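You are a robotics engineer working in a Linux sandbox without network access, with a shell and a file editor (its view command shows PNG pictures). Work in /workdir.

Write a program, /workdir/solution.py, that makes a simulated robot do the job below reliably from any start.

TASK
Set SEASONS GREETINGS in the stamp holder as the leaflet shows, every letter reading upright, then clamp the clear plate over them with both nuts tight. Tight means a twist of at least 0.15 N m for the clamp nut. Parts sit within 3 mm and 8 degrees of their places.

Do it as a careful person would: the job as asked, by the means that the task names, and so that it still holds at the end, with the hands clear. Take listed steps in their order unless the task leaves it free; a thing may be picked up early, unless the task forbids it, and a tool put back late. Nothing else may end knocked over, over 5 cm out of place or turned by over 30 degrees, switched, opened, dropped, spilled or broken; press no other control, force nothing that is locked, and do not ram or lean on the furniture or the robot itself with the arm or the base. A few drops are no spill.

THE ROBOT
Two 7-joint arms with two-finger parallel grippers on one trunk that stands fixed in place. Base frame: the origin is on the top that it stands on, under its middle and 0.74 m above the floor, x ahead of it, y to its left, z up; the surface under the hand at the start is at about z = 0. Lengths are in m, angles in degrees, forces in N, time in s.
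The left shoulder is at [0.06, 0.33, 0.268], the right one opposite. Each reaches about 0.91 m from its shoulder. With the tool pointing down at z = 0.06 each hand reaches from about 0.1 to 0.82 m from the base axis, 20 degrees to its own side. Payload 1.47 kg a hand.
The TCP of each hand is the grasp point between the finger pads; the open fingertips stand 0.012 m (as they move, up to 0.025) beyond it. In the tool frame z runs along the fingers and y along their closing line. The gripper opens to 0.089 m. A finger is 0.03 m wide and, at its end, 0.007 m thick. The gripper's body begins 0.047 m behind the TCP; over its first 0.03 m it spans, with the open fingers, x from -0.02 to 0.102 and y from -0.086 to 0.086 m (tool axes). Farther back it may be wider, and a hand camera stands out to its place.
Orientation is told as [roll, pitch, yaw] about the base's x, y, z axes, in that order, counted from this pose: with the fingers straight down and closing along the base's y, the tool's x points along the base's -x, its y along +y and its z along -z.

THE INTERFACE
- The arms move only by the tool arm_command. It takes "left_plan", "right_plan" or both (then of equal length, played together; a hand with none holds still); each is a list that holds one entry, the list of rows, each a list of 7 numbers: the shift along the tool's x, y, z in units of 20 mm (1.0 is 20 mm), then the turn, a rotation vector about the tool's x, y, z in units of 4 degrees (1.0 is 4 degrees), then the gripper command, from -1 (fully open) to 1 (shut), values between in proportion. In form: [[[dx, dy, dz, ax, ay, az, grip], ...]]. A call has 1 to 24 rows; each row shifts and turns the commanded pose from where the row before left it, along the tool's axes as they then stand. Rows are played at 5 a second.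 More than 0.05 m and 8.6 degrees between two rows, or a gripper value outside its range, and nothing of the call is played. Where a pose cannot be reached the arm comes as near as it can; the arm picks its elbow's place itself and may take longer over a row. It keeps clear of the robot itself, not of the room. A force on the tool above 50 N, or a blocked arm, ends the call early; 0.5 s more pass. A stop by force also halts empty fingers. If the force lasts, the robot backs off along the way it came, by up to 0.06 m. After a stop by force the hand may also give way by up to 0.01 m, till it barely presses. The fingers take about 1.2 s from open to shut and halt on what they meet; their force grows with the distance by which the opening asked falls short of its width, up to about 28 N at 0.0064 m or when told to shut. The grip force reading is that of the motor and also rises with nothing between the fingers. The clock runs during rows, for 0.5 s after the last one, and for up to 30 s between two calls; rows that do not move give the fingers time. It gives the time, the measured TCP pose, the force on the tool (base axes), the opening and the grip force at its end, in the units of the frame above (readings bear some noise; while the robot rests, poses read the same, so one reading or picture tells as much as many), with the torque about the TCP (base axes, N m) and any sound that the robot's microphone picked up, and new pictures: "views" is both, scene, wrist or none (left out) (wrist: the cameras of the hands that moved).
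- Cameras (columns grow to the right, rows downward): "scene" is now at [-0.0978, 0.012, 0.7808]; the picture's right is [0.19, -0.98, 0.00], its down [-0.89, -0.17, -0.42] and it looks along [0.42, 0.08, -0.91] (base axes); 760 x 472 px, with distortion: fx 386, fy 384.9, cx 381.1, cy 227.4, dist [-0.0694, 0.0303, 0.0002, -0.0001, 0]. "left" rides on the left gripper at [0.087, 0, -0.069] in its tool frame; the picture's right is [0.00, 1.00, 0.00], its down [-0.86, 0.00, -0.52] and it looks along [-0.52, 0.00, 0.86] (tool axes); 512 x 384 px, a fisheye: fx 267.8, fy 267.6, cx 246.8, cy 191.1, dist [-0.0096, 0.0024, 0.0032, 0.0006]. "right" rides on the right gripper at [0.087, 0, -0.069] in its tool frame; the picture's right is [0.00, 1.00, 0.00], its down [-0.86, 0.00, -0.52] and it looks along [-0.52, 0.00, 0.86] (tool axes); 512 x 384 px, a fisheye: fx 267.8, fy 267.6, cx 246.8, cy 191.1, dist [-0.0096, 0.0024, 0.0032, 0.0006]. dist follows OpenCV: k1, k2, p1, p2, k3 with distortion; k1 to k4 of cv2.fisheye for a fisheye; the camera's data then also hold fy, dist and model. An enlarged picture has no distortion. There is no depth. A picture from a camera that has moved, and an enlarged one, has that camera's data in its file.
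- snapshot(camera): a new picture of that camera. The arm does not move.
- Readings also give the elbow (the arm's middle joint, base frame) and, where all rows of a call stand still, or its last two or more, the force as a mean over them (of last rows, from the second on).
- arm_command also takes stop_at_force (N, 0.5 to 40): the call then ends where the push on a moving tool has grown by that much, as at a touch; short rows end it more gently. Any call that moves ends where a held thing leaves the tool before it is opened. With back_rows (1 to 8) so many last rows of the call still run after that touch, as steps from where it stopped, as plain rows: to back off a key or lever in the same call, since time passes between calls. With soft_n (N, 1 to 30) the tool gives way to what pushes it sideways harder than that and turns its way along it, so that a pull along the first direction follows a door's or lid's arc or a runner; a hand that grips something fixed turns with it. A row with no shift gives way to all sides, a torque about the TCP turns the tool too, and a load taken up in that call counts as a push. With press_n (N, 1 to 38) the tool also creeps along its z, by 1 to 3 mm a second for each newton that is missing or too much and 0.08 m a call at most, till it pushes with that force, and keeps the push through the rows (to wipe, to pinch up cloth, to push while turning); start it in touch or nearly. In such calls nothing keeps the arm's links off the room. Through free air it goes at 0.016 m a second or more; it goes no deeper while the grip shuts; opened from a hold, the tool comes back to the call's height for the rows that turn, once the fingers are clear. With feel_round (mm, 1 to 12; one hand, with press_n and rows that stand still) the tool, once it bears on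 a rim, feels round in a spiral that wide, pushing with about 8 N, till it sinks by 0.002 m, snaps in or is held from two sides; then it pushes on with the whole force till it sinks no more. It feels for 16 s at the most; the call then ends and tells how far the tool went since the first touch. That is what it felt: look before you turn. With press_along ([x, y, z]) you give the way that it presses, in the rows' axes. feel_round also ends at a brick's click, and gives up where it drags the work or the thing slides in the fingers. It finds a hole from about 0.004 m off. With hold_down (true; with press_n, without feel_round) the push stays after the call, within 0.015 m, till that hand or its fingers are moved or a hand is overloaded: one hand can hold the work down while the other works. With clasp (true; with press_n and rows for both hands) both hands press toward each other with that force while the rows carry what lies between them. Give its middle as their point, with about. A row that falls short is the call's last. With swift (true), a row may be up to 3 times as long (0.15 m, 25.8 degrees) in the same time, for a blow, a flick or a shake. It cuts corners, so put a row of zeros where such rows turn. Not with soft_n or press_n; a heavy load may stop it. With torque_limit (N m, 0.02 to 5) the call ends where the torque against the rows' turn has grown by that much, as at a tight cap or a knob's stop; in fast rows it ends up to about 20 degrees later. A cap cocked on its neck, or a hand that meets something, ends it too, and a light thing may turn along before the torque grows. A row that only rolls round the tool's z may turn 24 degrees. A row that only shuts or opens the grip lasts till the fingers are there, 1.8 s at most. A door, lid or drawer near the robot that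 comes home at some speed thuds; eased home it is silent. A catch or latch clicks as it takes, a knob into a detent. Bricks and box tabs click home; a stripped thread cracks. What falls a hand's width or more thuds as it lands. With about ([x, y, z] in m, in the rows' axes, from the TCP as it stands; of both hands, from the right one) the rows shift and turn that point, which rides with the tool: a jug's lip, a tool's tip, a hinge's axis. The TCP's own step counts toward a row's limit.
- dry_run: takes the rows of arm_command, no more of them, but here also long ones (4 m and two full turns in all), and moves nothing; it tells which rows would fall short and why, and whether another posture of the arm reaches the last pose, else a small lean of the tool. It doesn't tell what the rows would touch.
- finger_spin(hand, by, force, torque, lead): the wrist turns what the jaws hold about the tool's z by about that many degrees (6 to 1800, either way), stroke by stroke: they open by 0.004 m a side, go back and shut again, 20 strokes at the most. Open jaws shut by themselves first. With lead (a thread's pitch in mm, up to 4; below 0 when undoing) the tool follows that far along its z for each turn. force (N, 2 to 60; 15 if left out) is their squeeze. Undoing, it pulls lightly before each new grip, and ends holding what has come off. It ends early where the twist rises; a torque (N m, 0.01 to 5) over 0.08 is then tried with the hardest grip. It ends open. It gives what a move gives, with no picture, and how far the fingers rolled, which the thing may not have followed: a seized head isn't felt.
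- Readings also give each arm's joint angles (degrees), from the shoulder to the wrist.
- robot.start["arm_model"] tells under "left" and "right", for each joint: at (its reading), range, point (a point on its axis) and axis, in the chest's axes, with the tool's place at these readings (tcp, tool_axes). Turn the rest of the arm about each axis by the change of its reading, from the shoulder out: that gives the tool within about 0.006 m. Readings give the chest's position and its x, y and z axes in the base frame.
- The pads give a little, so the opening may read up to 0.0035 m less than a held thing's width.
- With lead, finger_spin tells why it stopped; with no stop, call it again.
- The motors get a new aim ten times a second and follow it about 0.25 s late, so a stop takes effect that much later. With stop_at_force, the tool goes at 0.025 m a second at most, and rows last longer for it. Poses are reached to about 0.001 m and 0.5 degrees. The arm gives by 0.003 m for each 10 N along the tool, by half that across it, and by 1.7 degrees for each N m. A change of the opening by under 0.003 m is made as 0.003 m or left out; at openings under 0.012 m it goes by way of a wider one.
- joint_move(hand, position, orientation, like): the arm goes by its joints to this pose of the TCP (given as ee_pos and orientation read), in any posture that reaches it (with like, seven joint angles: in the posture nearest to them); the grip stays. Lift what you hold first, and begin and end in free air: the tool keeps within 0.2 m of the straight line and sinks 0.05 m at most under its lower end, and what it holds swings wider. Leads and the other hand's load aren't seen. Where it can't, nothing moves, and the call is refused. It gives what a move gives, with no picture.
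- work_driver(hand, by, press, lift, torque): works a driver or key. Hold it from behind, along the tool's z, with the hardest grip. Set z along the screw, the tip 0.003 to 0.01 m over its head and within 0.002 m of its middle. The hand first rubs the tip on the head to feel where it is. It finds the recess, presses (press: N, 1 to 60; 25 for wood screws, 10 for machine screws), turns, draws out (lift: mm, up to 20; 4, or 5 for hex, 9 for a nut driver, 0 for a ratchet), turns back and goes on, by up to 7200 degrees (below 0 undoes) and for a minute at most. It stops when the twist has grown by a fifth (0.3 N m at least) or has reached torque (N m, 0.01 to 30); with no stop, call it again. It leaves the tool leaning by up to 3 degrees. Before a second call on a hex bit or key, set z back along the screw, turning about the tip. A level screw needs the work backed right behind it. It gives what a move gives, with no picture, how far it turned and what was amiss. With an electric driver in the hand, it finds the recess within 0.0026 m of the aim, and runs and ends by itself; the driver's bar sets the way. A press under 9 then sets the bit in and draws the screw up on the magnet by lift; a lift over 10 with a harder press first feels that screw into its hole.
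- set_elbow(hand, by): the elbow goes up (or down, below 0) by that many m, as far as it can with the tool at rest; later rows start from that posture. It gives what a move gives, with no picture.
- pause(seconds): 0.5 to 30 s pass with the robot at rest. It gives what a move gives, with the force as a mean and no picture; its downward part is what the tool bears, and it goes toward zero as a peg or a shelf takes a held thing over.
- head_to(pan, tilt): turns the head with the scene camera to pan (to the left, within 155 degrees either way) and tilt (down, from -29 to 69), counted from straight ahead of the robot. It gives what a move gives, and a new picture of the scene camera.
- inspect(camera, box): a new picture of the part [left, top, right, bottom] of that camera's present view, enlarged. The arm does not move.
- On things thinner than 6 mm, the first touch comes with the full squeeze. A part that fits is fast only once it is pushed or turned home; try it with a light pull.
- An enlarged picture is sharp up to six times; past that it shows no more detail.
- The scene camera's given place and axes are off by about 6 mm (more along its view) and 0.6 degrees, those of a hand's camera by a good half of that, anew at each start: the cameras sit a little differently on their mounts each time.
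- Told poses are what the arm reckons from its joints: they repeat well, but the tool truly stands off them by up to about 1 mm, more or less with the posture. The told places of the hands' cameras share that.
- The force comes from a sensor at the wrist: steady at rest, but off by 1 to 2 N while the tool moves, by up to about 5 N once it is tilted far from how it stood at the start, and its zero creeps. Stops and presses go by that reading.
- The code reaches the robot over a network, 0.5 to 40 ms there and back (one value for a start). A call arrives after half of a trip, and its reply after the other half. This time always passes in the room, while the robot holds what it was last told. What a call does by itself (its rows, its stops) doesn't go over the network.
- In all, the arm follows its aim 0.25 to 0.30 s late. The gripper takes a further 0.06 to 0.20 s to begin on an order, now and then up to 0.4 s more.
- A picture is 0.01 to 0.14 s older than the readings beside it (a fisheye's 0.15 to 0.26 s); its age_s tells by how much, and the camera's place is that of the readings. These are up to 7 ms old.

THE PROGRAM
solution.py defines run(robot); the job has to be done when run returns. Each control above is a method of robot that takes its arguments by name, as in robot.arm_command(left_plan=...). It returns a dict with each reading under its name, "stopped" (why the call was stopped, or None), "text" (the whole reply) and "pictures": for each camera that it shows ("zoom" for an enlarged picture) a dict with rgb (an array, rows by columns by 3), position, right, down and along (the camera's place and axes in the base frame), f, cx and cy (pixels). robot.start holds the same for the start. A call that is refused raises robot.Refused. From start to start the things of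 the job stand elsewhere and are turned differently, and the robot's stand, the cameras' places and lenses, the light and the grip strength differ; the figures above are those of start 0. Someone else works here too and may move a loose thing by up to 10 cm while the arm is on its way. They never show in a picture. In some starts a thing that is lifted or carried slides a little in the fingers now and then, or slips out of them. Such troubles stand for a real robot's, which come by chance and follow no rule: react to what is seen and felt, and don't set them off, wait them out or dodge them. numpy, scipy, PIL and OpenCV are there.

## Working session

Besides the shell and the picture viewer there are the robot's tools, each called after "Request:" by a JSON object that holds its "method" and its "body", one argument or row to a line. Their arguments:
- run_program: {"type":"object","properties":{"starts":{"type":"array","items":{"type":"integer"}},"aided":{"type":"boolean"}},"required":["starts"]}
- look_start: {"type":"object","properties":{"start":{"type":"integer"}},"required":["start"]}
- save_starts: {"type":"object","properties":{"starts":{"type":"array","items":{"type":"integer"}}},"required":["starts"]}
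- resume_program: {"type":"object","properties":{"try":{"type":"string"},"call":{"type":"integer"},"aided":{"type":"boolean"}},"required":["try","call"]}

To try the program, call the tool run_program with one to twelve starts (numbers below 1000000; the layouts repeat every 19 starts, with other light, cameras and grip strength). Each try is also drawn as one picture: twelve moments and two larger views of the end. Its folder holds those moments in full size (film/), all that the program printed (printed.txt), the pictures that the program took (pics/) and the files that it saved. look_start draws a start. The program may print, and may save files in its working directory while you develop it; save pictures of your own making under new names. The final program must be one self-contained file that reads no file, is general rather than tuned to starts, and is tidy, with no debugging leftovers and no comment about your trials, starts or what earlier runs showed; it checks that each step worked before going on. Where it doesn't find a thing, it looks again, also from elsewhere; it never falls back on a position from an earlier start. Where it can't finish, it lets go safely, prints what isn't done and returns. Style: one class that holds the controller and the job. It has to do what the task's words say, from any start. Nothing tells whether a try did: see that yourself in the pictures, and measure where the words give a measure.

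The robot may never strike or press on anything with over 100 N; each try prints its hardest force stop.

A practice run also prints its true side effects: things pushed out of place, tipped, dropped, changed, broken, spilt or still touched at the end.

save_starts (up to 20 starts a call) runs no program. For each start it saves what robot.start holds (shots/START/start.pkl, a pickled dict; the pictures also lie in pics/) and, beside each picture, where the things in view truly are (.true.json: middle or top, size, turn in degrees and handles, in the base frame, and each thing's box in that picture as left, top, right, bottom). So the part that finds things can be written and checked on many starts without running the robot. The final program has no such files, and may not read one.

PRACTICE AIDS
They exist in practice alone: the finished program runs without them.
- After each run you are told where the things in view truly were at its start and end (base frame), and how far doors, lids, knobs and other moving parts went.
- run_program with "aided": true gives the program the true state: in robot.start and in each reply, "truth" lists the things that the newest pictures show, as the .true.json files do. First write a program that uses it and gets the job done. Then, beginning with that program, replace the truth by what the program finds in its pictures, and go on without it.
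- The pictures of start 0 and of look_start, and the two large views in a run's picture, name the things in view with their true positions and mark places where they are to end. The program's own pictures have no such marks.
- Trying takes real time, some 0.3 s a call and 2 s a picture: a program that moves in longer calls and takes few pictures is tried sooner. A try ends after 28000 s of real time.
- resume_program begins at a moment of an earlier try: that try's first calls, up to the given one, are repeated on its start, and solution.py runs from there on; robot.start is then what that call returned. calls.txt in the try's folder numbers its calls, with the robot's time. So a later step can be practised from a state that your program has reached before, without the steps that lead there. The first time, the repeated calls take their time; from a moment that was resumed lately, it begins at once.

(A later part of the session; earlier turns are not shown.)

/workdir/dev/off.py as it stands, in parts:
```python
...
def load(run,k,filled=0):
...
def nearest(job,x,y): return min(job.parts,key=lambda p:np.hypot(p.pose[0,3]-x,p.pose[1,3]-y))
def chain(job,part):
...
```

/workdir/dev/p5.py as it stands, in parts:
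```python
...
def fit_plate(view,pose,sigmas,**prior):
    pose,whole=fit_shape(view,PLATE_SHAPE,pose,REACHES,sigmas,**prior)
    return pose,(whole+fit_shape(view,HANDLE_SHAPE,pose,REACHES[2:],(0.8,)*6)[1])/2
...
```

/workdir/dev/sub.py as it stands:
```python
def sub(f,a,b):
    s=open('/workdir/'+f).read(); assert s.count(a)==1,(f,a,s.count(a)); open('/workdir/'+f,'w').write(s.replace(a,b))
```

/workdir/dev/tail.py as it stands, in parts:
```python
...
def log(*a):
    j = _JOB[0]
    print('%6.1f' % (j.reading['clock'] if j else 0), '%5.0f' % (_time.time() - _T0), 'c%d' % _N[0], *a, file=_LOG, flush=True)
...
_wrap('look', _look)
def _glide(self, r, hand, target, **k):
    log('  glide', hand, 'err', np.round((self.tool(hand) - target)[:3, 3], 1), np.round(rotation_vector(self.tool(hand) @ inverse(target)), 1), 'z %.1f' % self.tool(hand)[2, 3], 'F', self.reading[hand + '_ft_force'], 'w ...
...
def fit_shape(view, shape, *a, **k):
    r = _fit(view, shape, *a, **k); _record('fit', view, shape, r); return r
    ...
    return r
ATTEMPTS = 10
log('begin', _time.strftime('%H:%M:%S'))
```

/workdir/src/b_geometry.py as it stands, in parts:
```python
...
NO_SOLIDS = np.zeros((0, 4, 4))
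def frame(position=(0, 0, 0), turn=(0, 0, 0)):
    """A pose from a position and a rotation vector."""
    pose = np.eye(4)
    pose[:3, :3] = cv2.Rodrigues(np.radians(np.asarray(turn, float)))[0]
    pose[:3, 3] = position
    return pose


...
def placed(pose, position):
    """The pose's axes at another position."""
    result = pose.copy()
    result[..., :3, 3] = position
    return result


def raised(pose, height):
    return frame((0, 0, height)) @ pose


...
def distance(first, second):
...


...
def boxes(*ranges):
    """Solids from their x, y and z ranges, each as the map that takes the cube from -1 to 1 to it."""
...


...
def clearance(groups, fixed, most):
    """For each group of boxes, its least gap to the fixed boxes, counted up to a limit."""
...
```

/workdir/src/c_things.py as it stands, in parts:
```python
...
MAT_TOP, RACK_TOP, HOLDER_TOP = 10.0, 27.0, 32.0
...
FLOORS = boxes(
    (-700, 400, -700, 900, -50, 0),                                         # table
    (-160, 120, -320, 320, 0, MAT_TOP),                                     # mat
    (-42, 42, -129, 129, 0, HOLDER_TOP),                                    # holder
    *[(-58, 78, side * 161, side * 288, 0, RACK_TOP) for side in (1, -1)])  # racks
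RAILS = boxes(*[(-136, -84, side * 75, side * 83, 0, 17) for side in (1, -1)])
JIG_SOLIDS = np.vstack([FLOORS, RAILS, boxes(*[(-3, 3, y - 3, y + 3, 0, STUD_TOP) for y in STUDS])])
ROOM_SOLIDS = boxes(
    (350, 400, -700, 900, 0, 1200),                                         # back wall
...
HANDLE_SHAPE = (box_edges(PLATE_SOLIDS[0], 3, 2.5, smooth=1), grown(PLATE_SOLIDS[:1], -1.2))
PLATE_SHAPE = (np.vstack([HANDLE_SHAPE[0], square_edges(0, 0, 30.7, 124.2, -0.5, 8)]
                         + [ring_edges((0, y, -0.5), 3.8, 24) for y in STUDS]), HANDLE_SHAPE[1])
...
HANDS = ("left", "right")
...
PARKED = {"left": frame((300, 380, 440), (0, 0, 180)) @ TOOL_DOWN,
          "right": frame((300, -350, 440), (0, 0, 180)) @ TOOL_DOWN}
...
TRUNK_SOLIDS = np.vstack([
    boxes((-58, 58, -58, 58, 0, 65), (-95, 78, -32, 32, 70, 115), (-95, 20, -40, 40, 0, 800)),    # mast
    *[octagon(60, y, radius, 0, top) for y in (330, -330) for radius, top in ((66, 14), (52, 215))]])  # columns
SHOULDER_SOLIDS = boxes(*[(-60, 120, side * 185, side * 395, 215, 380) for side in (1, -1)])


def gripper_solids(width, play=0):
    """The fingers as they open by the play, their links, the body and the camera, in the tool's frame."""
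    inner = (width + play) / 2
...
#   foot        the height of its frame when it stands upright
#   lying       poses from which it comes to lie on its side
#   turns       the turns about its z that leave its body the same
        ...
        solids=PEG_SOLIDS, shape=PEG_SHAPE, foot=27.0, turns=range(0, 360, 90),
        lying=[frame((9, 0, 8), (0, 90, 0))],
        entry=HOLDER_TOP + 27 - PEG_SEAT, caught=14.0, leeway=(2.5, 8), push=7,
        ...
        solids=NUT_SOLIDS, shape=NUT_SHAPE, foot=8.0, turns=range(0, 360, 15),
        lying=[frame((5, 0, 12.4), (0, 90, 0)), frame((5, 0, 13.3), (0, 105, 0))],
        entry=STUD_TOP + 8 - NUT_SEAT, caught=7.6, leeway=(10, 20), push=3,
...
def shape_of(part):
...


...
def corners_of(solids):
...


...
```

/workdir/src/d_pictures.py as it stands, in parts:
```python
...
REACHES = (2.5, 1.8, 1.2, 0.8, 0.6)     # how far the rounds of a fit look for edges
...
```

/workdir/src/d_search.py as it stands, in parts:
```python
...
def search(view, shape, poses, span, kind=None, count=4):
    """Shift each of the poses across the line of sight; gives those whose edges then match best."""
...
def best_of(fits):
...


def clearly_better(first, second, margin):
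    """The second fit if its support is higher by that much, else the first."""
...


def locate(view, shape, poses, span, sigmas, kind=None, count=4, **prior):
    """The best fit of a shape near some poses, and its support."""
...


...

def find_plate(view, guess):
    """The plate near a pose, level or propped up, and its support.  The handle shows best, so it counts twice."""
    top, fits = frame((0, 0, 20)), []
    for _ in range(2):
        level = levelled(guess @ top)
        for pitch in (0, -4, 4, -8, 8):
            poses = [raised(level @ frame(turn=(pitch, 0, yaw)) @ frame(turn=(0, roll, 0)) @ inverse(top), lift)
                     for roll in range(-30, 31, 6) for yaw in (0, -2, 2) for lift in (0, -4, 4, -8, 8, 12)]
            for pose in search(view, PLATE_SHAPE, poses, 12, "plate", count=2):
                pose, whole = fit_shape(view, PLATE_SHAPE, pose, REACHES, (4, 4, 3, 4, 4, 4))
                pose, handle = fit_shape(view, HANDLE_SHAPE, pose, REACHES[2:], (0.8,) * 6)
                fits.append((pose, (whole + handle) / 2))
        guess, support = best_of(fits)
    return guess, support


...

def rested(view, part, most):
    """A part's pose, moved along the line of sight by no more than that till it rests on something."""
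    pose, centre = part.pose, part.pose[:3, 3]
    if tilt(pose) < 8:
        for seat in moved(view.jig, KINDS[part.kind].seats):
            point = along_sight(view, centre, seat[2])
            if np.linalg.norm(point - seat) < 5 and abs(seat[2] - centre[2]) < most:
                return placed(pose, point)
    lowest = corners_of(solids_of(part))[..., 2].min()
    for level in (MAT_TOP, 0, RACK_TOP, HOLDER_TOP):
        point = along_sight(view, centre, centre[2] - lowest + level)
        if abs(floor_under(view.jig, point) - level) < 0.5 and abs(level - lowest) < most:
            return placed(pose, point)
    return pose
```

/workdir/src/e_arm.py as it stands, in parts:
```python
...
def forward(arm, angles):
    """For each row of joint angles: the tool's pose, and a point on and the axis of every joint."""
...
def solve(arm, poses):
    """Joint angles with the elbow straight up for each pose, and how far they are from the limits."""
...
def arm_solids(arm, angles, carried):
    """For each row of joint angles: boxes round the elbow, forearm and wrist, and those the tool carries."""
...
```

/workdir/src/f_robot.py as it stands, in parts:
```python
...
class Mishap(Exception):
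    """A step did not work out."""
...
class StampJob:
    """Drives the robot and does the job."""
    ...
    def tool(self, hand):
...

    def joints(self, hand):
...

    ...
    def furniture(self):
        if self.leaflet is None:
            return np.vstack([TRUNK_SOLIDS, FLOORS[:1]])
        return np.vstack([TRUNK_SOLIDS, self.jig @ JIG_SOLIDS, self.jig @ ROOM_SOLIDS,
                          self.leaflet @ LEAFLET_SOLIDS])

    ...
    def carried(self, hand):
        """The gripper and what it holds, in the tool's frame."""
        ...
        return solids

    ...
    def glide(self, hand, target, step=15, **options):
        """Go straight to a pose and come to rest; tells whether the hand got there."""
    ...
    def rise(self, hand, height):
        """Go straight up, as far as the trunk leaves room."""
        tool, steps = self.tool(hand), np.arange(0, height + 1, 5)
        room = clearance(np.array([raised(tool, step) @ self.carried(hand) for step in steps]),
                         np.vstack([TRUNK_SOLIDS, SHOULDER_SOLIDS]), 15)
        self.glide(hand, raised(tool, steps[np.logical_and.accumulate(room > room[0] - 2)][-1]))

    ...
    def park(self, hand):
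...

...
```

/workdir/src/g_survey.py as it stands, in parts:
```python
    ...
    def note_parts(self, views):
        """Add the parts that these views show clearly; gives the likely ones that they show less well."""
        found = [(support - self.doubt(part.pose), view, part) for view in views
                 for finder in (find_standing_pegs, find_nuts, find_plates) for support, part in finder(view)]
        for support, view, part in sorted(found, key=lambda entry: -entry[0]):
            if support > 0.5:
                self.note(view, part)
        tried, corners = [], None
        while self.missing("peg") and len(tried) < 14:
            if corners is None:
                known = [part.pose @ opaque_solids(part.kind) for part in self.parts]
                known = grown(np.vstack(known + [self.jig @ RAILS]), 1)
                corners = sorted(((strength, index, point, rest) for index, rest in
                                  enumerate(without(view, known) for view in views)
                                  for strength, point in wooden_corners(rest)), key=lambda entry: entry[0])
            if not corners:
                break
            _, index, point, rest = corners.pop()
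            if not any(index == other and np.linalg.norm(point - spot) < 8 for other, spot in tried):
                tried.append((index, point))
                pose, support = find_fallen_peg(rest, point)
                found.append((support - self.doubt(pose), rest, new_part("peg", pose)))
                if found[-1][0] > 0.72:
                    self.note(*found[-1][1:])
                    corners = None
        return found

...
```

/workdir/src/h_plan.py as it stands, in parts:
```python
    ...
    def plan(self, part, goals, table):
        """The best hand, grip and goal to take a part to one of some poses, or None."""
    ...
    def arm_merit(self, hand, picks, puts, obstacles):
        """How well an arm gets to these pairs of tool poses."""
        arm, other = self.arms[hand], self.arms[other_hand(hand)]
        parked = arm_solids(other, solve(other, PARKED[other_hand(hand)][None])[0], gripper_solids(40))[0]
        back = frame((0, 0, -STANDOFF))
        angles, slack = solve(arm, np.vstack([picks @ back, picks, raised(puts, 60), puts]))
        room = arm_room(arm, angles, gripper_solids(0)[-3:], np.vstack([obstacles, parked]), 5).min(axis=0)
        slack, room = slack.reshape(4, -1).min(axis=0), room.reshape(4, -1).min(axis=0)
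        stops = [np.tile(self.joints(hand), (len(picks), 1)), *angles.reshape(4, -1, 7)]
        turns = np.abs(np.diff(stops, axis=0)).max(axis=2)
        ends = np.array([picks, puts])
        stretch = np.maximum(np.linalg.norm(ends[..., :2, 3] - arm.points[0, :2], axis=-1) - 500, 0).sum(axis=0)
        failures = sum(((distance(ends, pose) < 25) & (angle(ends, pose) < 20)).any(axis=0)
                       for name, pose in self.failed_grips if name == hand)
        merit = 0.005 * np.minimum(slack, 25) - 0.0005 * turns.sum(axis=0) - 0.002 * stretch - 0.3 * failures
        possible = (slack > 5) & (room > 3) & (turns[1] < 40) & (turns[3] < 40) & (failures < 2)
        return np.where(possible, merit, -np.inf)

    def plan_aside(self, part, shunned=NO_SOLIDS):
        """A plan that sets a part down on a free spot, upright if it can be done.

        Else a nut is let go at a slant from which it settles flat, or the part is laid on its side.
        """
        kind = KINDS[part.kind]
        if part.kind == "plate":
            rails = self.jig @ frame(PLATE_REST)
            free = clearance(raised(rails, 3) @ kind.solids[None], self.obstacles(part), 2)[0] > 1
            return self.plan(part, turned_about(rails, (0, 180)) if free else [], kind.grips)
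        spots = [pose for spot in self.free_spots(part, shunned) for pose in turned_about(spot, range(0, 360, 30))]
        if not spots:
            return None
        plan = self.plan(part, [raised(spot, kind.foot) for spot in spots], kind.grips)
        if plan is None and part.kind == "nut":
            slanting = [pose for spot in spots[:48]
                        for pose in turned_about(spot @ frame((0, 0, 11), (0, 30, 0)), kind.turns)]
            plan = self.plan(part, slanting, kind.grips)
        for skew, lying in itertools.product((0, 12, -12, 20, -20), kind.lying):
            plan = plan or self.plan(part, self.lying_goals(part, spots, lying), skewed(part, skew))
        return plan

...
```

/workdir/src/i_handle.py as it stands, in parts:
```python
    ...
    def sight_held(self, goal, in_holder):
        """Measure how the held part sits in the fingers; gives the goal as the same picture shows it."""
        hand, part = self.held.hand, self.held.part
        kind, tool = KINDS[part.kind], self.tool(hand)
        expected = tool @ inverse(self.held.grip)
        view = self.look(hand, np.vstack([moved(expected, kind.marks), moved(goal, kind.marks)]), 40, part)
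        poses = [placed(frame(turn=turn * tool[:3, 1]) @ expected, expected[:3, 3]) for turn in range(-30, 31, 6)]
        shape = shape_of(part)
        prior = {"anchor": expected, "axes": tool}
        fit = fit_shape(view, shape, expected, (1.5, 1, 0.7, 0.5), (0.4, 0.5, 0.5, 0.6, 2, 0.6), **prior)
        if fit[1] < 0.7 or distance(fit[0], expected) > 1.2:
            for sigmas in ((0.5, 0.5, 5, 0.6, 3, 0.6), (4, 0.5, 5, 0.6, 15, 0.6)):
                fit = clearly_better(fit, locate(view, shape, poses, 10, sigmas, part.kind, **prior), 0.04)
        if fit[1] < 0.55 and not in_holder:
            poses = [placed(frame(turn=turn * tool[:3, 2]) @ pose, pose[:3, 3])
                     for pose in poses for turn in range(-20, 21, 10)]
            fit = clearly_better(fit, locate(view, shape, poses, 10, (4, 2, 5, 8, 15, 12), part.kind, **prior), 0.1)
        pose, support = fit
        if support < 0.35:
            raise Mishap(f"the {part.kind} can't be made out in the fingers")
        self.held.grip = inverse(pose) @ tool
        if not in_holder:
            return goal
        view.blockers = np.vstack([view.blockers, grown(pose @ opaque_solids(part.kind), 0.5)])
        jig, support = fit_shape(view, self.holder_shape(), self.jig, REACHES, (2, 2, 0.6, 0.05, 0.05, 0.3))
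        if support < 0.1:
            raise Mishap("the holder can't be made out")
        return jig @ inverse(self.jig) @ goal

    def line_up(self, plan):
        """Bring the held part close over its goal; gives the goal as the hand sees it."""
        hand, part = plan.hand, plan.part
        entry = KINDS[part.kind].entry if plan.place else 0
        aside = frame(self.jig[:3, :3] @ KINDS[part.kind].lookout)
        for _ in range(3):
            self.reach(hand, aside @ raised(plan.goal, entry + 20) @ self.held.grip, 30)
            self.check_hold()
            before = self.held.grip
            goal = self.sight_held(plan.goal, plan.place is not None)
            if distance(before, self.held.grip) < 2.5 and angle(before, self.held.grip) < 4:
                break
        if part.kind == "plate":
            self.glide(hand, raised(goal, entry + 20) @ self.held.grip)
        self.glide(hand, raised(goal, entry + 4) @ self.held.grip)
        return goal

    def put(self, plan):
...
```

```bash
cd /workdir && cp -r src scratch/src_039 && python3 - <<'E'
exec(open('dev/sub.py').read())
sub('src/d_search.py','''def find_plate(view, guess):
    """The plate near a pose, level or propped up, and its support.  The handle shows best, so it counts twice."""
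''','''def fit_plate(view, pose, sigmas, **prior):
    """The plate at a pose, and its support.  The handle shows best, so it counts twice."""
    pose, whole = fit_shape(view, PLATE_SHAPE, pose, REACHES, sigmas, **prior)
    _, handle = fit_shape(view, HANDLE_SHAPE, pose, REACHES[2:], (0.8,) * 6)
    return pose, (whole + handle) / 2


def find_plate(view, guess):
    """The plate near a pose, level or propped up, and its support."""
''')
sub('src/d_search.py','''            for pose in search(view, PLATE_SHAPE, poses, 12, "plate", count=2):
                pose, whole = fit_shape(view, PLATE_SHAPE, pose, REACHES, (4, 4, 3, 4, 4, 4))
                pose, handle = fit_shape(view, HANDLE_SHAPE, pose, REACHES[2:], (0.8,) * 6)
                fits.append((pose, (whole + handle) / 2))
''','''            fits += [fit_plate(view, pose, (4, 4, 3, 4, 4, 4))
                     for pose in search(view, PLATE_SHAPE, poses, 12, "plate", count=2)]
''')
sub('src/d_search.py','''def rested(view, part, most):''','''def find_held(view, part, expected, tool, in_holder):
    """The pose of a part that may have slid or tipped between the fingers, and its support."""
    def tipped(turn, slide=0):
        return placed(frame(turn=turn * tool[:3, 1]) @ expected, expected[:3, 3] + slide * tool[:3, 2])

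    shape, poses = shape_of(part), [tipped(turn) for turn in range(-30, 31, 6)]
    prior, firm = {"anchor": expected, "axes": tool}, (0.4, 0.5, 0.5, 0.6, 2, 0.6)
    fit = fit_shape(view, shape, expected, (1.5, 1, 0.7, 0.5), firm, **prior)
    if fit[1] < 0.7 or distance(fit[0], expected) > 1.2:
        for sigmas in ((0.5, 0.5, 5, 0.6, 3, 0.6), (4, 0.5, 5, 0.6, 15, 0.6)):
            fit = clearly_better(fit, locate(view, shape, poses, 10, sigmas, part.kind, **prior), 0.04)
    if fit[1] < 0.55 and not in_holder:
        poses = [placed(frame(turn=turn * tool[:3, 2]) @ pose, pose[:3, 3])
                 for pose in poses for turn in range(-20, 21, 10)]
        fit = clearly_better(fit, locate(view, shape, poses, 10, (4, 2, 5, 8, 15, 12), part.kind, **prior), 0.1)
    if part.kind == "plate":
        # Its two ends are seen from very different sides, so no shift across the picture stands for a slide.
        slid = best_of(fit_plate(view, tipped(turn, slide), (2, 0.5, 2, 0.6, 2, 0.6), axes=tool)
                       for slide in range(0, 13, 2) for turn in range(-12, 13, 2))
        fit = clearly_better(fit_plate(view, fit[0], firm, axes=tool), slid, 0.08)
    return fit


def rested(view, part, most):''')
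s=open('src/i_handle.py').read()
a=s.index('        poses = [placed(frame(turn=turn * tool[:3, 1])'); b=s.index('        if support < 0.35:')
s=s[:a]+'        pose, support = find_held(view, part, expected, tool, in_holder)\n'+s[b:]
open('src/i_handle.py','w').write(s)
sub('src/i_handle.py','''        self.glide(hand, raised(goal, entry + 4) @ self.held.grip)
        return goal
''','''        if not self.glide(hand, raised(goal, entry + 4) @ self.held.grip, step=5, stop_at_force=5) and plan.place:
            raise Mishap(f"the {part.kind} met something over its place")
        return goal
''')
sub('src/f_robot.py','''            return np.vstack([TRUNK_SOLIDS, FLOORS[:1]])''','''            return np.vstack([TRUNK_SOLIDS, UNSEEN_ROOM])''')
sub('src/c_things.py','''SHOULDER_SOLIDS = boxes(*[(-60, 120, side * 185, side * 395, 215, 380) for side in (1, -1)])
''','''SHOULDER_SOLIDS = boxes(*[(-60, 120, side * 185, side * 395, 215, 380) for side in (1, -1)])
BODY_SOLIDS = np.vstack([TRUNK_SOLIDS, SHOULDER_SOLIDS])
# Till the room is known, a wall is taken to stand close beside the parked right arm.
UNSEEN_ROOM = boxes((-700, 900, -900, 900, -50, 0), (-700, 900, -900, -480, 0, 1200))
''')
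sub('src/f_robot.py','''        room = clearance(np.array([raised(tool, step) @ self.carried(hand) for step in steps]),
                         np.vstack([TRUNK_SOLIDS, SHOULDER_SOLIDS]), 15)
''','''        room = clearance(np.array([raised(tool, step) @ self.carried(hand) for step in steps]), BODY_SOLIDS, 15)
''')
sub('src/c_things.py','''#   lying       poses from which it comes to lie on its side''','''#   lying       poses from which it comes to lie on its side or upside down''')
sub('src/c_things.py','''        lying=[frame((9, 0, 8), (0, 90, 0))],''','''        lying=[frame((9, 0, 8), (0, 90, 0)), frame((0, 0, 8), (0, 180, 0))],''')
sub('src/c_things.py','''frame((5, 0, 13.3), (0, 105, 0))],''','''frame((5, 0, 13.3), (0, 105, 0)), frame((0, 0, 5), (0, 180, 0))],''')
sub('src/c_things.py','''RAILS = boxes(*[(-136, -84, side * 75, side * 83, 0, 17) for side in (1, -1)])
JIG_SOLIDS = np.vstack([FLOORS, RAILS,''','''RAILS = boxes(*[(-136, -84, side * 75, side * 83, 0, 17) for side in (1, -1)])
CORNER_STOPS = boxes(*[(i * 18, i * 42, j * 105, j * 129, MAT_TOP, 23) for i in (1, -1) for j in (1, -1)])
JIG_SOLIDS = np.vstack([FLOORS, RAILS,''')
sub('src/g_survey.py','''len(tried) < 14:''','''len(tried) < 30:''')
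sub('src/g_survey.py','''np.vstack(known + [self.jig @ RAILS])''','''np.vstack(known + [self.jig @ RAILS, self.jig @ CORNER_STOPS])''')
sub('src/g_survey.py','''found[-1][0] > 0.72:''','''found[-1][0] > 0.8:''')
sub('src/h_plan.py','''        slack, room = slack.reshape(4, -1).min(axis=0), room.reshape(4, -1).min(axis=0)
''','''        ease = clearance(arm_solids(arm, angles, NO_SOLIDS)[:, 3:], BODY_SOLIDS, 25)
        slack, room, ease = (values.reshape(4, -1).min(axis=0) for values in (slack, room, ease))
''')
sub('src/h_plan.py','''        merit = 0.005 * np.minimum(slack, 25) - 0.0005 * turns.sum(axis=0) - 0.002 * stretch - 0.3 * failures
''','''        merit = (0.005 * np.minimum(slack, 25) + 0.008 * ease - 0.0005 * turns.sum(axis=0) - 0.002 * stretch
                 - 0.3 * failures)
''')
sub('src/h_plan.py','''or the part is laid on its side.''','''or the part is laid down another way.''')
sub('dev/tail.py','ATTEMPTS = 10\n','')
sub('dev/tail.py',"def _glide(self,","def _swing(self, r, hand, pose, like):\n    if not r: log('  REFUSED', hand, np.round(pose[:3, 3]), np.round(pose[:3, 2], 2), np.round(like), 'from', np.round(self.joints(hand)))\n_wrap('swing', _swing)\ndef _glide(self,")
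E
python3 dev/build.py dev/tail.py; cat > dev/p4.py <<'E'
exec(open('/workdir/dev/off.py').read())
np.set_printoptions(precision=2)
run='039_start103'
for k in (1,2):
    c='/tmp/parts_%s_%d_12.pkl'%(run,k)
    if os.path.exists(c): os.remove(c)
    t=time.time(); job=load(run,k,12); print([(p.letter or p.kind,p.pose[:3,3].round().tolist()) for p in job.parts if not p.fixed],time.time()-t)
for hand,q,pose,xy in (('left',[-37,3,-7,146,44,56,33],frame((373.4,442.11,8.13),(-53.6,-78,-53.6)),(373,442)),('right',[2,19,0,122,41,70,36],frame((433.93,-150.66,34.73),(87.8,23.6,23.6)),(433,-149))):
    part=nearest(job,*xy); part.pose=pose; old=job.reading[hand+'_joint angles']; job.reading[hand+'_joint angles']=q
    p=job.plan_aside(part); t=raised(p.goal,50)@p.grip; qq=solve(job.arms[p.hand],t[None])[0]
    print(p.hand,p.goal[:3,3],t[:3,3],t[:3,2],qq,clearance(arm_solids(job.arms[p.hand],qq,NO_SOLIDS)[:,3:],BODY_SOLIDS,100)); job.reading[hand+'_joint angles']=old
job=load('039_start109',1,14); part=nearest(job,382,-65); part.pose=frame((383.51,-65.6,18.03),(167,67.2,0)); chain(job,part)
# first moves
for d in sorted(glob.glob('shots/*/start.pkl'),key=lambda s:int(s.split('/')[1])):
    class R: start=pickle.load(open(d,'rb'))
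    job=StampJob(R); stops=[job.joints('right')]
    def swing(hand,pose,like):
        job.reading[hand+'_joint angles']=like
        if hand=='right': stops.append(like)
        return True
    job.swing=swing
    for h in HANDS: job.park(h)
    path=np.vstack([np.linspace(a,b,40) for a,b in zip(stops,stops[1:])]); y=np.array([corners_of(x)[...,1].min() for x in arm_solids(job.arms['right'],path,gripper_solids(89))])
    print(d.split('/')[1],len(stops)-1,'%.0f %.0f'%(y[0],y.min()),end=' | ')
E
OMP_NUM_THREADS=1 python3 dev/p4.py
```

```text
1967 lines
[('nut', [294.0, 336.0, 18.0]), ('S', [494.0, 174.0, 37.0]), ('G', [506.0, 298.0, 37.0]), ('plate', [205.0, 153.0, 4.0]), ('nut', [237.0, -137.0, 18.0]), ('peg', [373.0, 442.0, 8.0]), ('peg', [433.0, -149.0, 35.0])] 42.37460255622864
[('nut', [294.0, 336.0, 18.0]), ('plate', [203.0, 152.0, 10.0]), ('S', [494.0, 174.0, 37.0]), ('G', [506.0, 298.0, 37.0]), ('nut', [237.0, -137.0, 18.0]), ('peg', [374.0, 442.0, 8.0]), ('peg', [433.0, -149.0, 35.0])] 42.47571015357971
left [427.97 261.25  54.  ] [415.72 240.01 111.47] [ 0.4   0.69 -0.61] [[ 40.71   2.52   0.   145.08 -59.97  64.22 144.21]] [62.33]
right [ 428.09 -140.75   54.  ] [ 415.89 -119.63  111.43] [ 0.35 -0.61 -0.71] [[ 50.66  12.09   0.   128.66 -45.92  67.07 139.99]] [62.84]
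peg None [383.51 -65.6   18.03] t180: r w11 0/0 [385.   5.] t180 5s -> l w11 37/53 [323. 153.] t90 3s -> l w16 52/38 [375.  75.] t0 1s
0 2 -585 -585 | 1 3 -528 -528 | 2 2 -590 -590 | 3 3 -527 -527 | 4 1 -651 -651 | 5 3 -517 -517 | 6 1 -555 -555 | 7 3 -553 -553 | 8 3 -474 -474 | 9 3 -519 -519 | 10 1 -427 -461 | 11 1 -590 -590 | 12 2 -537 -537 | 13 2 -530 -531 | Traceback (most recent call last):
  File "/workdir/dev/p4.py", line 22, in <module>
    for h in HANDS: job.park(h)
                    ~~~~~~~~^^^
  File "<string>", line 1243, in park
  File "<string>", line 1239, in travel
NoWay: the right hand has no free way
```

```bash
cd /workdir && cat > dev/p4.py <<'E'
exec(open('/workdir/dev/off.py').read())
np.set_printoptions(precision=0)
class R: start=pickle.load(open('shots/14/start.pkl','rb'))
job=StampJob(R); arm=job.arms['right']; q0=job.joints('right'); q1=solve(arm,PARKED['right'][None])[0][0]
other=arm_solids(job.arms['left'],solve(job.arms['left'],PARKED['left'][None])[0],gripper_solids(89))[0]
for q in np.linspace(q0,q1,16):
    S=arm_solids(arm,q[None],gripper_solids(89))[0]
    print(q,clearance(S[:7,None],np.vstack([job.furniture(),other]),99),clearance(S[None,7:],np.vstack([job.furniture(),SHOULDER_SOLIDS]),99),S[1,:3,3],S[2,:3,3],forward(arm,q[None])[0][0,:3,3])
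E
OMP_NUM_THREADS=1 python3 dev/p4.py; ls -d runs/*start14 runs/*start33 runs/*start52 runs/*start71; for d in runs/*start14; do head -4 $d/log.txt | cut -c1-150; done
```

```text
[-91. -70.  51. 129.  48. 104. 128.] [-12.  47. -25.  99.  99.  99.  86.] [33.] [122. -59. 379.] [ 59. -85. 452.] [ 390. -346.  286.]
[-85. -68.  47. 128.  45. 104. 119.] [-35.  20. -16.  97.  99.  99.  99.] [50.] [ 95. -60. 392.] [ 30. -94. 460.] [ 382. -329.  308.]
[-79. -66.  44. 127.  42. 104. 110.] [-27.  -7.  -5.  68.  99.  99.  99.] [69.] [ 68. -64. 404.] [   3. -105.  467.] [ 371. -314.  328.]
[-73. -64.  41. 127.  39. 104. 101.] [-17. -24.  10.  40.  99.  99.  99.] [90.] [ 42. -71. 416.] [ -22. -120.  474.] [ 360. -303.  347.]
[-68. -62.  37. 126.  35. 104.  92.] [ -4. -15.  27.  14.  99.  99.  99.] [84.] [ 18. -80. 428.] [ -45. -137.  481.] [ 348. -295.  364.]
[-62. -60.  34. 125.  32. 104.  83.] [12. -2. 47. 26. 99. 99. 99.] [79.] [ -5. -93. 439.] [ -65. -157.  487.] [ 336. -290.  380.]
[-56. -58.  30. 124.  29. 104.  75.] [29. 13. 68. 40. 99. 99. 99.] [76.] [ -25. -108.  450.] [ -82. -178.  493.] [ 324. -289.  394.]
[-51. -56.  27. 123.  26. 104.  66.] [48. 30. 92. 57. 99. 99. 99.] [75.] [ -43. -125.  460.] [ -96. -202.  498.] [ 314. -290.  406.]
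[-45. -54.  24. 122.  23. 104.  57.] [68. 49. 99. 76. 99. 99. 99.] [69.] [ -59. -144.  470.] [-106. -226.  503.] [ 305. -293.  417.]
[-39. -52.  20. 121.  19. 104.  48.] [90. 69. 99. 97. 99. 99. 99.] [65.] [ -71. -164.  480.] [-113. -250.  507.] [ 298. -299.  425.]
[-33. -50.  17. 120.  16. 104.  39.] [99. 90. 99. 99. 99. 99. 99.] [64.] [ -81. -185.  489.] [-117. -275.  511.] [ 293. -306.  432.]
[-28. -48.  14. 119.  13. 104.  31.] [99. 99. 99. 99. 99. 99. 99.] [67.] [ -87. -206.  497.] [-118. -300.  515.] [ 290. -314.  437.]
[-22. -46.  10. 118.  10. 104.  22.] [99. 99. 86. 99. 99. 99. 99.] [64.] [ -91. -228.  505.] [-116. -324.  518.] [ 289. -323.  440.]
[-16. -44.   7. 117.   6. 104.  13.] [99. 99. 64. 99. 99. 99. 97.] [48.] [ -91. -249.  513.] [-111. -346.  521.] [ 291. -332.  442.]
[-10. -42.   3. 116.   3. 104.   4.] [99. 99. 42. 99. 99. 90. 89.] [36.] [ -89. -269.  520.] [-103. -368.  524.] [ 294. -341.  441.]
[ -5. -40.   0. 115.   0. 104.  -5.] [99. 99. 22. 93. 87. 81. 82.] [29.] [ -85. -288.  527.] [ -93. -388.  527.] [ 300. -350.  440.]
runs/006_start14
runs/031_start33
runs/033_start52
runs/034_start71head: cannot open 'runs/006_start14/log.txt' for reading: No such file or directory
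```

View /workdir/shots/14/pics/000_scene.png

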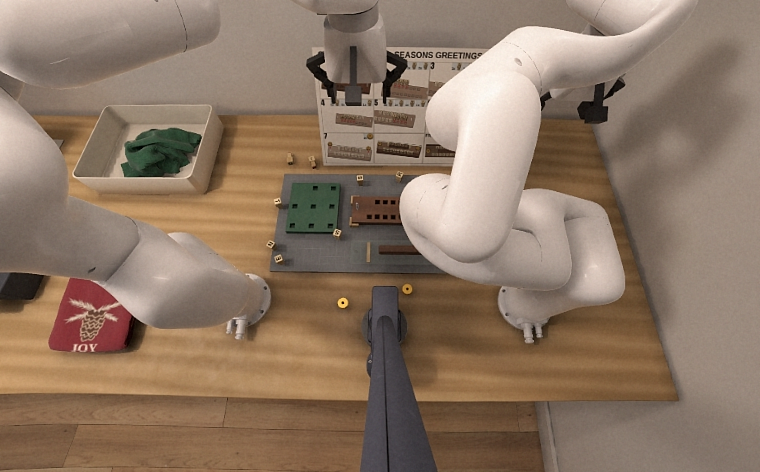

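Request:
{"method": "save_starts", "body": {
  "starts": [1000,1001,1002,1003,1004,1005,1006,1007,1008,1009,1010,1011,1012,1013,1014,1015,1016,1017,1018,1019]
}}

```text
shots/1000: start.pkl, pics/000_scene.true.json, pics/000_right.true.json, pics/000_left.true.json
shots/1001: start.pkl, pics/000_scene.true.json, pics/000_right.true.json, pics/000_left.true.json
shots/1002: start.pkl, pics/000_scene.true.json, pics/000_right.true.json, pics/000_left.true.json
shots/1003: start.pkl, pics/000_scene.true.json, pics/000_right.true.json, pics/000_left.true.json
shots/1004: start.pkl, pics/000_scene.true.json, pics/000_right.true.json, pics/000_left.true.json
shots/1005: start.pkl, pics/000_scene.true.json, pics/000_right.true.json, pics/000_left.true.json
shots/1006: start.pkl, pics/000_scene.true.json, pics/000_right.true.json, pics/000_left.true.json
shots/1007: start.pkl, pics/000_scene.true.json, pics/000_right.true.json, pics/000_left.true.json
shots/1008: start.pkl, pics/000_scene.true.json, pics/000_right.true.json, pics/000_left.true.json
shots/1009: start.pkl, pics/000_scene.true.json, pics/000_right.true.json, pics/000_left.true.json
shots/1010: start.pkl, pics/000_scene.true.json, pics/000_right.true.json, pics/000_left.true.json
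shots/1011: start.pkl, pics/000_scene.true.json, pics/000_right.true.json, pics/000_left.true.json
shots/1012: start.pkl, pics/000_scene.true.json, pics/000_right.true.json, pics/000_left.true.json
shots/1013: start.pkl, pics/000_scene.true.json, pics/000_right.true.json, pics/000_left.true.json
shots/1014: start.pkl, pics/000_scene.true.json, pics/000_right.true.json, pics/000_left.true.json
shots/1015: start.pkl, pics/000_scene.true.json, pics/000_right.true.json, pics/000_left.true.json
shots/1016: start.pkl, pics/000_scene.true.json, pics/000_right.true.json, pics/000_left.true.json
shots/1017: start.pkl, pics/000_scene.true.json, pics/000_right.true.json, pics/000_left.true.json
shots/1018: start.pkl, pics/000_scene.true.json, pics/000_right.true.json, pics/000_left.true.json
shots/1019: start.pkl, pics/000_scene.true.json, pics/000_right.true.json, pics/000_left.true.json
```

Request:
{"method": "save_starts", "body": {
  "starts": [1020,1021,1022,1023,1024,1025,1026,1027,1028,1029,1030,1031,1032,1033,1034,1035,1036,1037,1038,1039]
}}

```text
shots/1020: start.pkl, pics/000_scene.true.json, pics/000_right.true.json, pics/000_left.true.json
shots/1021: start.pkl, pics/000_scene.true.json, pics/000_right.true.json, pics/000_left.true.json
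shots/1022: start.pkl, pics/000_scene.true.json, pics/000_right.true.json, pics/000_left.true.json
shots/1023: start.pkl, pics/000_scene.true.json, pics/000_right.true.json, pics/000_left.true.json
shots/1024: start.pkl, pics/000_scene.true.json, pics/000_right.true.json, pics/000_left.true.json
shots/1025: start.pkl, pics/000_scene.true.json, pics/000_right.true.json, pics/000_left.true.json
shots/1026: start.pkl, pics/000_scene.true.json, pics/000_right.true.json, pics/000_left.true.json
shots/1027: start.pkl, pics/000_scene.true.json, pics/000_right.true.json, pics/000_left.true.json
shots/1028: start.pkl, pics/000_scene.true.json, pics/000_right.true.json, pics/000_left.true.json
shots/1029: start.pkl, pics/000_scene.true.json, pics/000_right.true.json, pics/000_left.true.json
shots/1030: start.pkl, pics/000_scene.true.json, pics/000_right.true.json, pics/000_left.true.json
shots/1031: start.pkl, pics/000_scene.true.json, pics/000_right.true.json, pics/000_left.true.json
shots/1032: start.pkl, pics/000_scene.true.json, pics/000_right.true.json, pics/000_left.true.json
shots/1033: start.pkl, pics/000_scene.true.json, pics/000_right.true.json, pics/000_left.true.json
shots/1034: start.pkl, pics/000_scene.true.json, pics/000_right.true.json, pics/000_left.true.json
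shots/1035: start.pkl, pics/000_scene.true.json, pics/000_right.true.json, pics/000_left.true.json
shots/1036: start.pkl, pics/000_scene.true.json, pics/000_right.true.json, pics/000_left.true.json
shots/1037: start.pkl, pics/000_scene.true.json, pics/000_right.true.json, pics/000_left.true.json
shots/1038: start.pkl, pics/000_scene.true.json, pics/000_right.true.json, pics/000_left.true.json
shots/1039: start.pkl, pics/000_scene.true.json, pics/000_right.true.json, pics/000_left.true.json
```

Request:
{"method": "save_starts", "body": {
  "starts": [1040,1041,1042,1043,1044,1045,1046,1047,1048,1049,1050,1051,1052,1053,1054,1055,1056,1057,1058,1059]
}}

```text
shots/1040: start.pkl, pics/000_scene.true.json, pics/000_right.true.json, pics/000_left.true.json
shots/1041: start.pkl, pics/000_scene.true.json, pics/000_right.true.json, pics/000_left.true.json
shots/1042: start.pkl, pics/000_scene.true.json, pics/000_right.true.json, pics/000_left.true.json
shots/1043: start.pkl, pics/000_scene.true.json, pics/000_right.true.json, pics/000_left.true.json
shots/1044: start.pkl, pics/000_scene.true.json, pics/000_right.true.json, pics/000_left.true.json
shots/1045: start.pkl, pics/000_scene.true.json, pics/000_right.true.json, pics/000_left.true.json
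shots/1046: start.pkl, pics/000_scene.true.json, pics/000_right.true.json, pics/000_left.true.json
shots/1047: start.pkl, pics/000_scene.true.json, pics/000_right.true.json, pics/000_left.true.json
shots/1048: start.pkl, pics/000_scene.true.json, pics/000_right.true.json, pics/000_left.true.json
shots/1049: start.pkl, pics/000_scene.true.json, pics/000_right.true.json, pics/000_left.true.json
shots/1050: start.pkl, pics/000_scene.true.json, pics/000_right.true.json, pics/000_left.true.json
shots/1051: start.pkl, pics/000_scene.true.json, pics/000_right.true.json, pics/000_left.true.json
shots/1052: start.pkl, pics/000_scene.true.json, pics/000_right.true.json, pics/000_left.true.json
shots/1053: start.pkl, pics/000_scene.true.json, pics/000_right.true.json, pics/000_left.true.json
shots/1054: start.pkl, pics/000_scene.true.json, pics/000_right.true.json, pics/000_left.true.json
shots/1055: start.pkl, pics/000_scene.true.json, pics/000_right.true.json, pics/000_left.true.json
shots/1056: start.pkl, pics/000_scene.true.json, pics/000_right.true.json, pics/000_left.true.json
shots/1057: start.pkl, pics/000_scene.true.json, pics/000_right.true.json, pics/000_left.true.json
shots/1058: start.pkl, pics/000_scene.true.json, pics/000_right.true.json, pics/000_left.true.json
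shots/1059: start.pkl, pics/000_scene.true.json, pics/000_right.true.json, pics/000_left.true.json
```

```bash
cd /workdir && cat > dev/p6.py <<'E'
exec(open('/workdir/dev/off.py').read())
np.set_printoptions(precision=0)
for d in sorted(glob.glob('shots/*/start.pkl'),key=lambda s:int(s.split('/')[1])):
    class R: start=pickle.load(open(d,'rb'))
    n=int(d.split('/')[1]); job=StampJob(R); stops=[job.joints('right')]; q={h:job.joints(h) for h in HANDS}; T={h:job.tool(h) for h in HANDS}
    def swing(hand,pose,like):
        job.reading[hand+'_joint angles']=like
        if hand=='right': stops.append(like)
        return True
    job.swing=swing
    try:
        for h in HANDS: job.park(h)
        path=np.vstack([np.linspace(a,b,40) for a,b in zip(stops,stops[1:])]); y=np.array([corners_of(x)[...,1].min() for x in arm_solids(job.arms['right'],path,gripper_solids(89))])
        r='%d %.0f %.0f'%(len(stops)-1,y[0],y.min())
    except NoWay as e: r=str(e)
    odd=any(q[h][0]<0 or q[h][6]>0 or q[h][2]>15 or q[h][2]<-55 for h in HANDS)
    if odd or 'way' in r or n>=1040: print(n,n%19,r,q['left'],q['right'],T['left'][:3,3],T['right'][:3,3],'ODD' if odd else '')
E
OMP_NUM_THREADS=1 python3 dev/p6.py
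```

```text
10 10 1 -427 -461 [  74.  -39.  -46.  132.  -27.   78. -139.] [   6.   10.   24.   98.   -4.   73. -148.] [399. 235. 271.] [520. -77. 277.] ODD
14 14 the right hand has no free way [  35.  -10.    4.  113.    1.   77. -140.] [-91. -70.  51. 129.  48. 104. 128.] [388.  54. 318.] [ 391. -346.  286.] ODD
1005 17 the right hand has no free way [  68.  -40.  -28.  126.  -18.   90. -134.] [  44.  -14.   -5.  121.   -1.   73. -141.] [337. 200. 350.] [383. -80. 290.] 
1021 14 1 -636 -636 [  17.   13.   21.   89.   -5.   79. -141.] [  73.  -48.  -39.  123.  -28.   97. -139.] [497.  14. 305.] [ 367. -282.  356.] ODD
1031 5 the right hand has no free way [  77.  -38.  -44.  122.  -25.   88. -139.] [  43.  -13.   -4.  117.   -1.   76. -141.] [400. 232. 334.] [385. -75. 312.] 
1040 14 1 -547 -547 [  19.    3.   16.  113.   -1.   65. -145.] [-64. -14.  43. 114.  10.  77. 156.] [460.  57. 236.] [ 471. -446.  313.] ODD
1041 15 2 -543 -543 [  93.  -23.  -64.  120.  -22.   72. -142.] [  62.  -24.  -34.  124.  -14.   77. -148.] [462. 181. 263.] [ 418. -199.  301.] ODD
1042 16 2 -537 -538 [  39.  -15.  -14.  126.   -4.   68. -154.] [  58.  -26.  -21.  120.   -9.   85. -140.] [429. 173. 263.] [ 363. -148.  352.] 
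1043 17 3 -483 -483 [  70.  -34.  -49.  130.  -26.   76. -147.] [  45.  -16.   -8.  115.   -2.   81. -142.] [424. 269. 267.] [379. -96. 338.] 
1044 18 1 -540 -540 [  40.  -10.  -13.  123.   -2.   67. -152.] [  47.  -30.  -14.  125.   -7.   84. -145.] [440. 144. 258.] [ 350. -174.  340.] 
1045 0 1 -566 -566 [  39.  -15.  -14.  121.   -4.   74. -153.] [  62.  -33.  -25.  127.  -13.   84. -138.] [430. 172. 297.] [ 351. -174.  330.] 
1046 1 3 -518 -518 [  30.  -16.   -7.  124.   -2.   72. -156.] [  84.  -17.  -52.  122.  -15.   69. -142.] [427. 178. 286.] [ 440. -146.  259.] 
1047 2 1 -572 -572 [  61.  -27.  -23.  119.  -10.   86. -139.] [  62.  -34.  -24.  124.  -13.   88. -138.] [363. 149. 355.] [ 345. -184.  353.] 
1048 3 3 -479 -479 [  62.  -39.  -25.  127.  -16.   89. -138.] [  55.  -10.  -25.  117.   -5.   73. -149.] [335. 202. 347.] [ 443. -134.  292.] 
1049 4 2 -625 -625 [  26.    5.   11.  110.   -1.   65. -143.] [  74.  -44.  -43.  129.  -28.   86. -138.] [462.  37. 235.] [ 387. -254.  304.] 
1050 5 3 -485 -487 [  83.  -49.  -43.  120.  -31.   99. -134.] [  48.  -16.  -10.  119.   -3.   77. -141.] [380. 264. 361.] [380. -94. 314.] 
1051 6 1 -572 -572 [  61.  -26.  -23.  123.  -10.   81. -138.] [  62.  -34.  -24.  124.  -13.   88. -138.] [366. 139. 326.] [ 345. -184.  355.] 
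1052 7 2 -581 -581 [  61.  -21.  -22.  119.   -8.   81. -138.] [  80.  -31.  -50.  129.  -24.   74. -138.] [374. 116. 333.] [ 418. -199.  261.] 
1053 8 3 -447 -474 [  68.  -35.  -41.  129.  -22.   80. -143.] [  36.   -9.    4.  116.    1.   73. -140.] [398. 236. 296.] [388. -49. 292.] 
1054 9 3 -494 -494 [  84.  -39.  -47.  120.  -28.   89. -136.] [  47.  -18.  -10.  121.   -3.   77. -142.] [406. 222. 333.] [ 376. -108.  315.] 
1055 10 the right hand has no free way [  78.  -52.  -48.  127.  -36.   93. -139.] [  36.  -10.    4.  120.    1.   70. -141.] [395. 304. 310.] [387. -59. 275.] 
1056 11 2 -578 -578 [  46.  -12.   -7.  118.   -2.   74. -140.] [  61.  -29.  -47.  129.  -22.   73. -155.] [386.  68. 301.] [ 437. -291.  263.] 
1057 12 3 -535 -535 [  54.  -17.  -27.  123.   -8.   72. -150.] [  83.  -21.  -51.  121.  -17.   74. -141.] [429. 172. 284.] [ 435. -157.  281.] 
1058 13 1 -545 -545 [  61.  -21.  -22.  118.   -8.   82. -138.] [  44.  -28.  -23.  128.  -11.   79. -154.] [373. 118. 341.] [ 395. -241.  308.] 
1059 14 1 -534 -534 [  29.    2.    5.  114.   -0.   64. -146.] [-57.  -8.  41. 110.   5.  76. 162.] [458.  62. 235.] [ 497. -433.  310.] ODD
```

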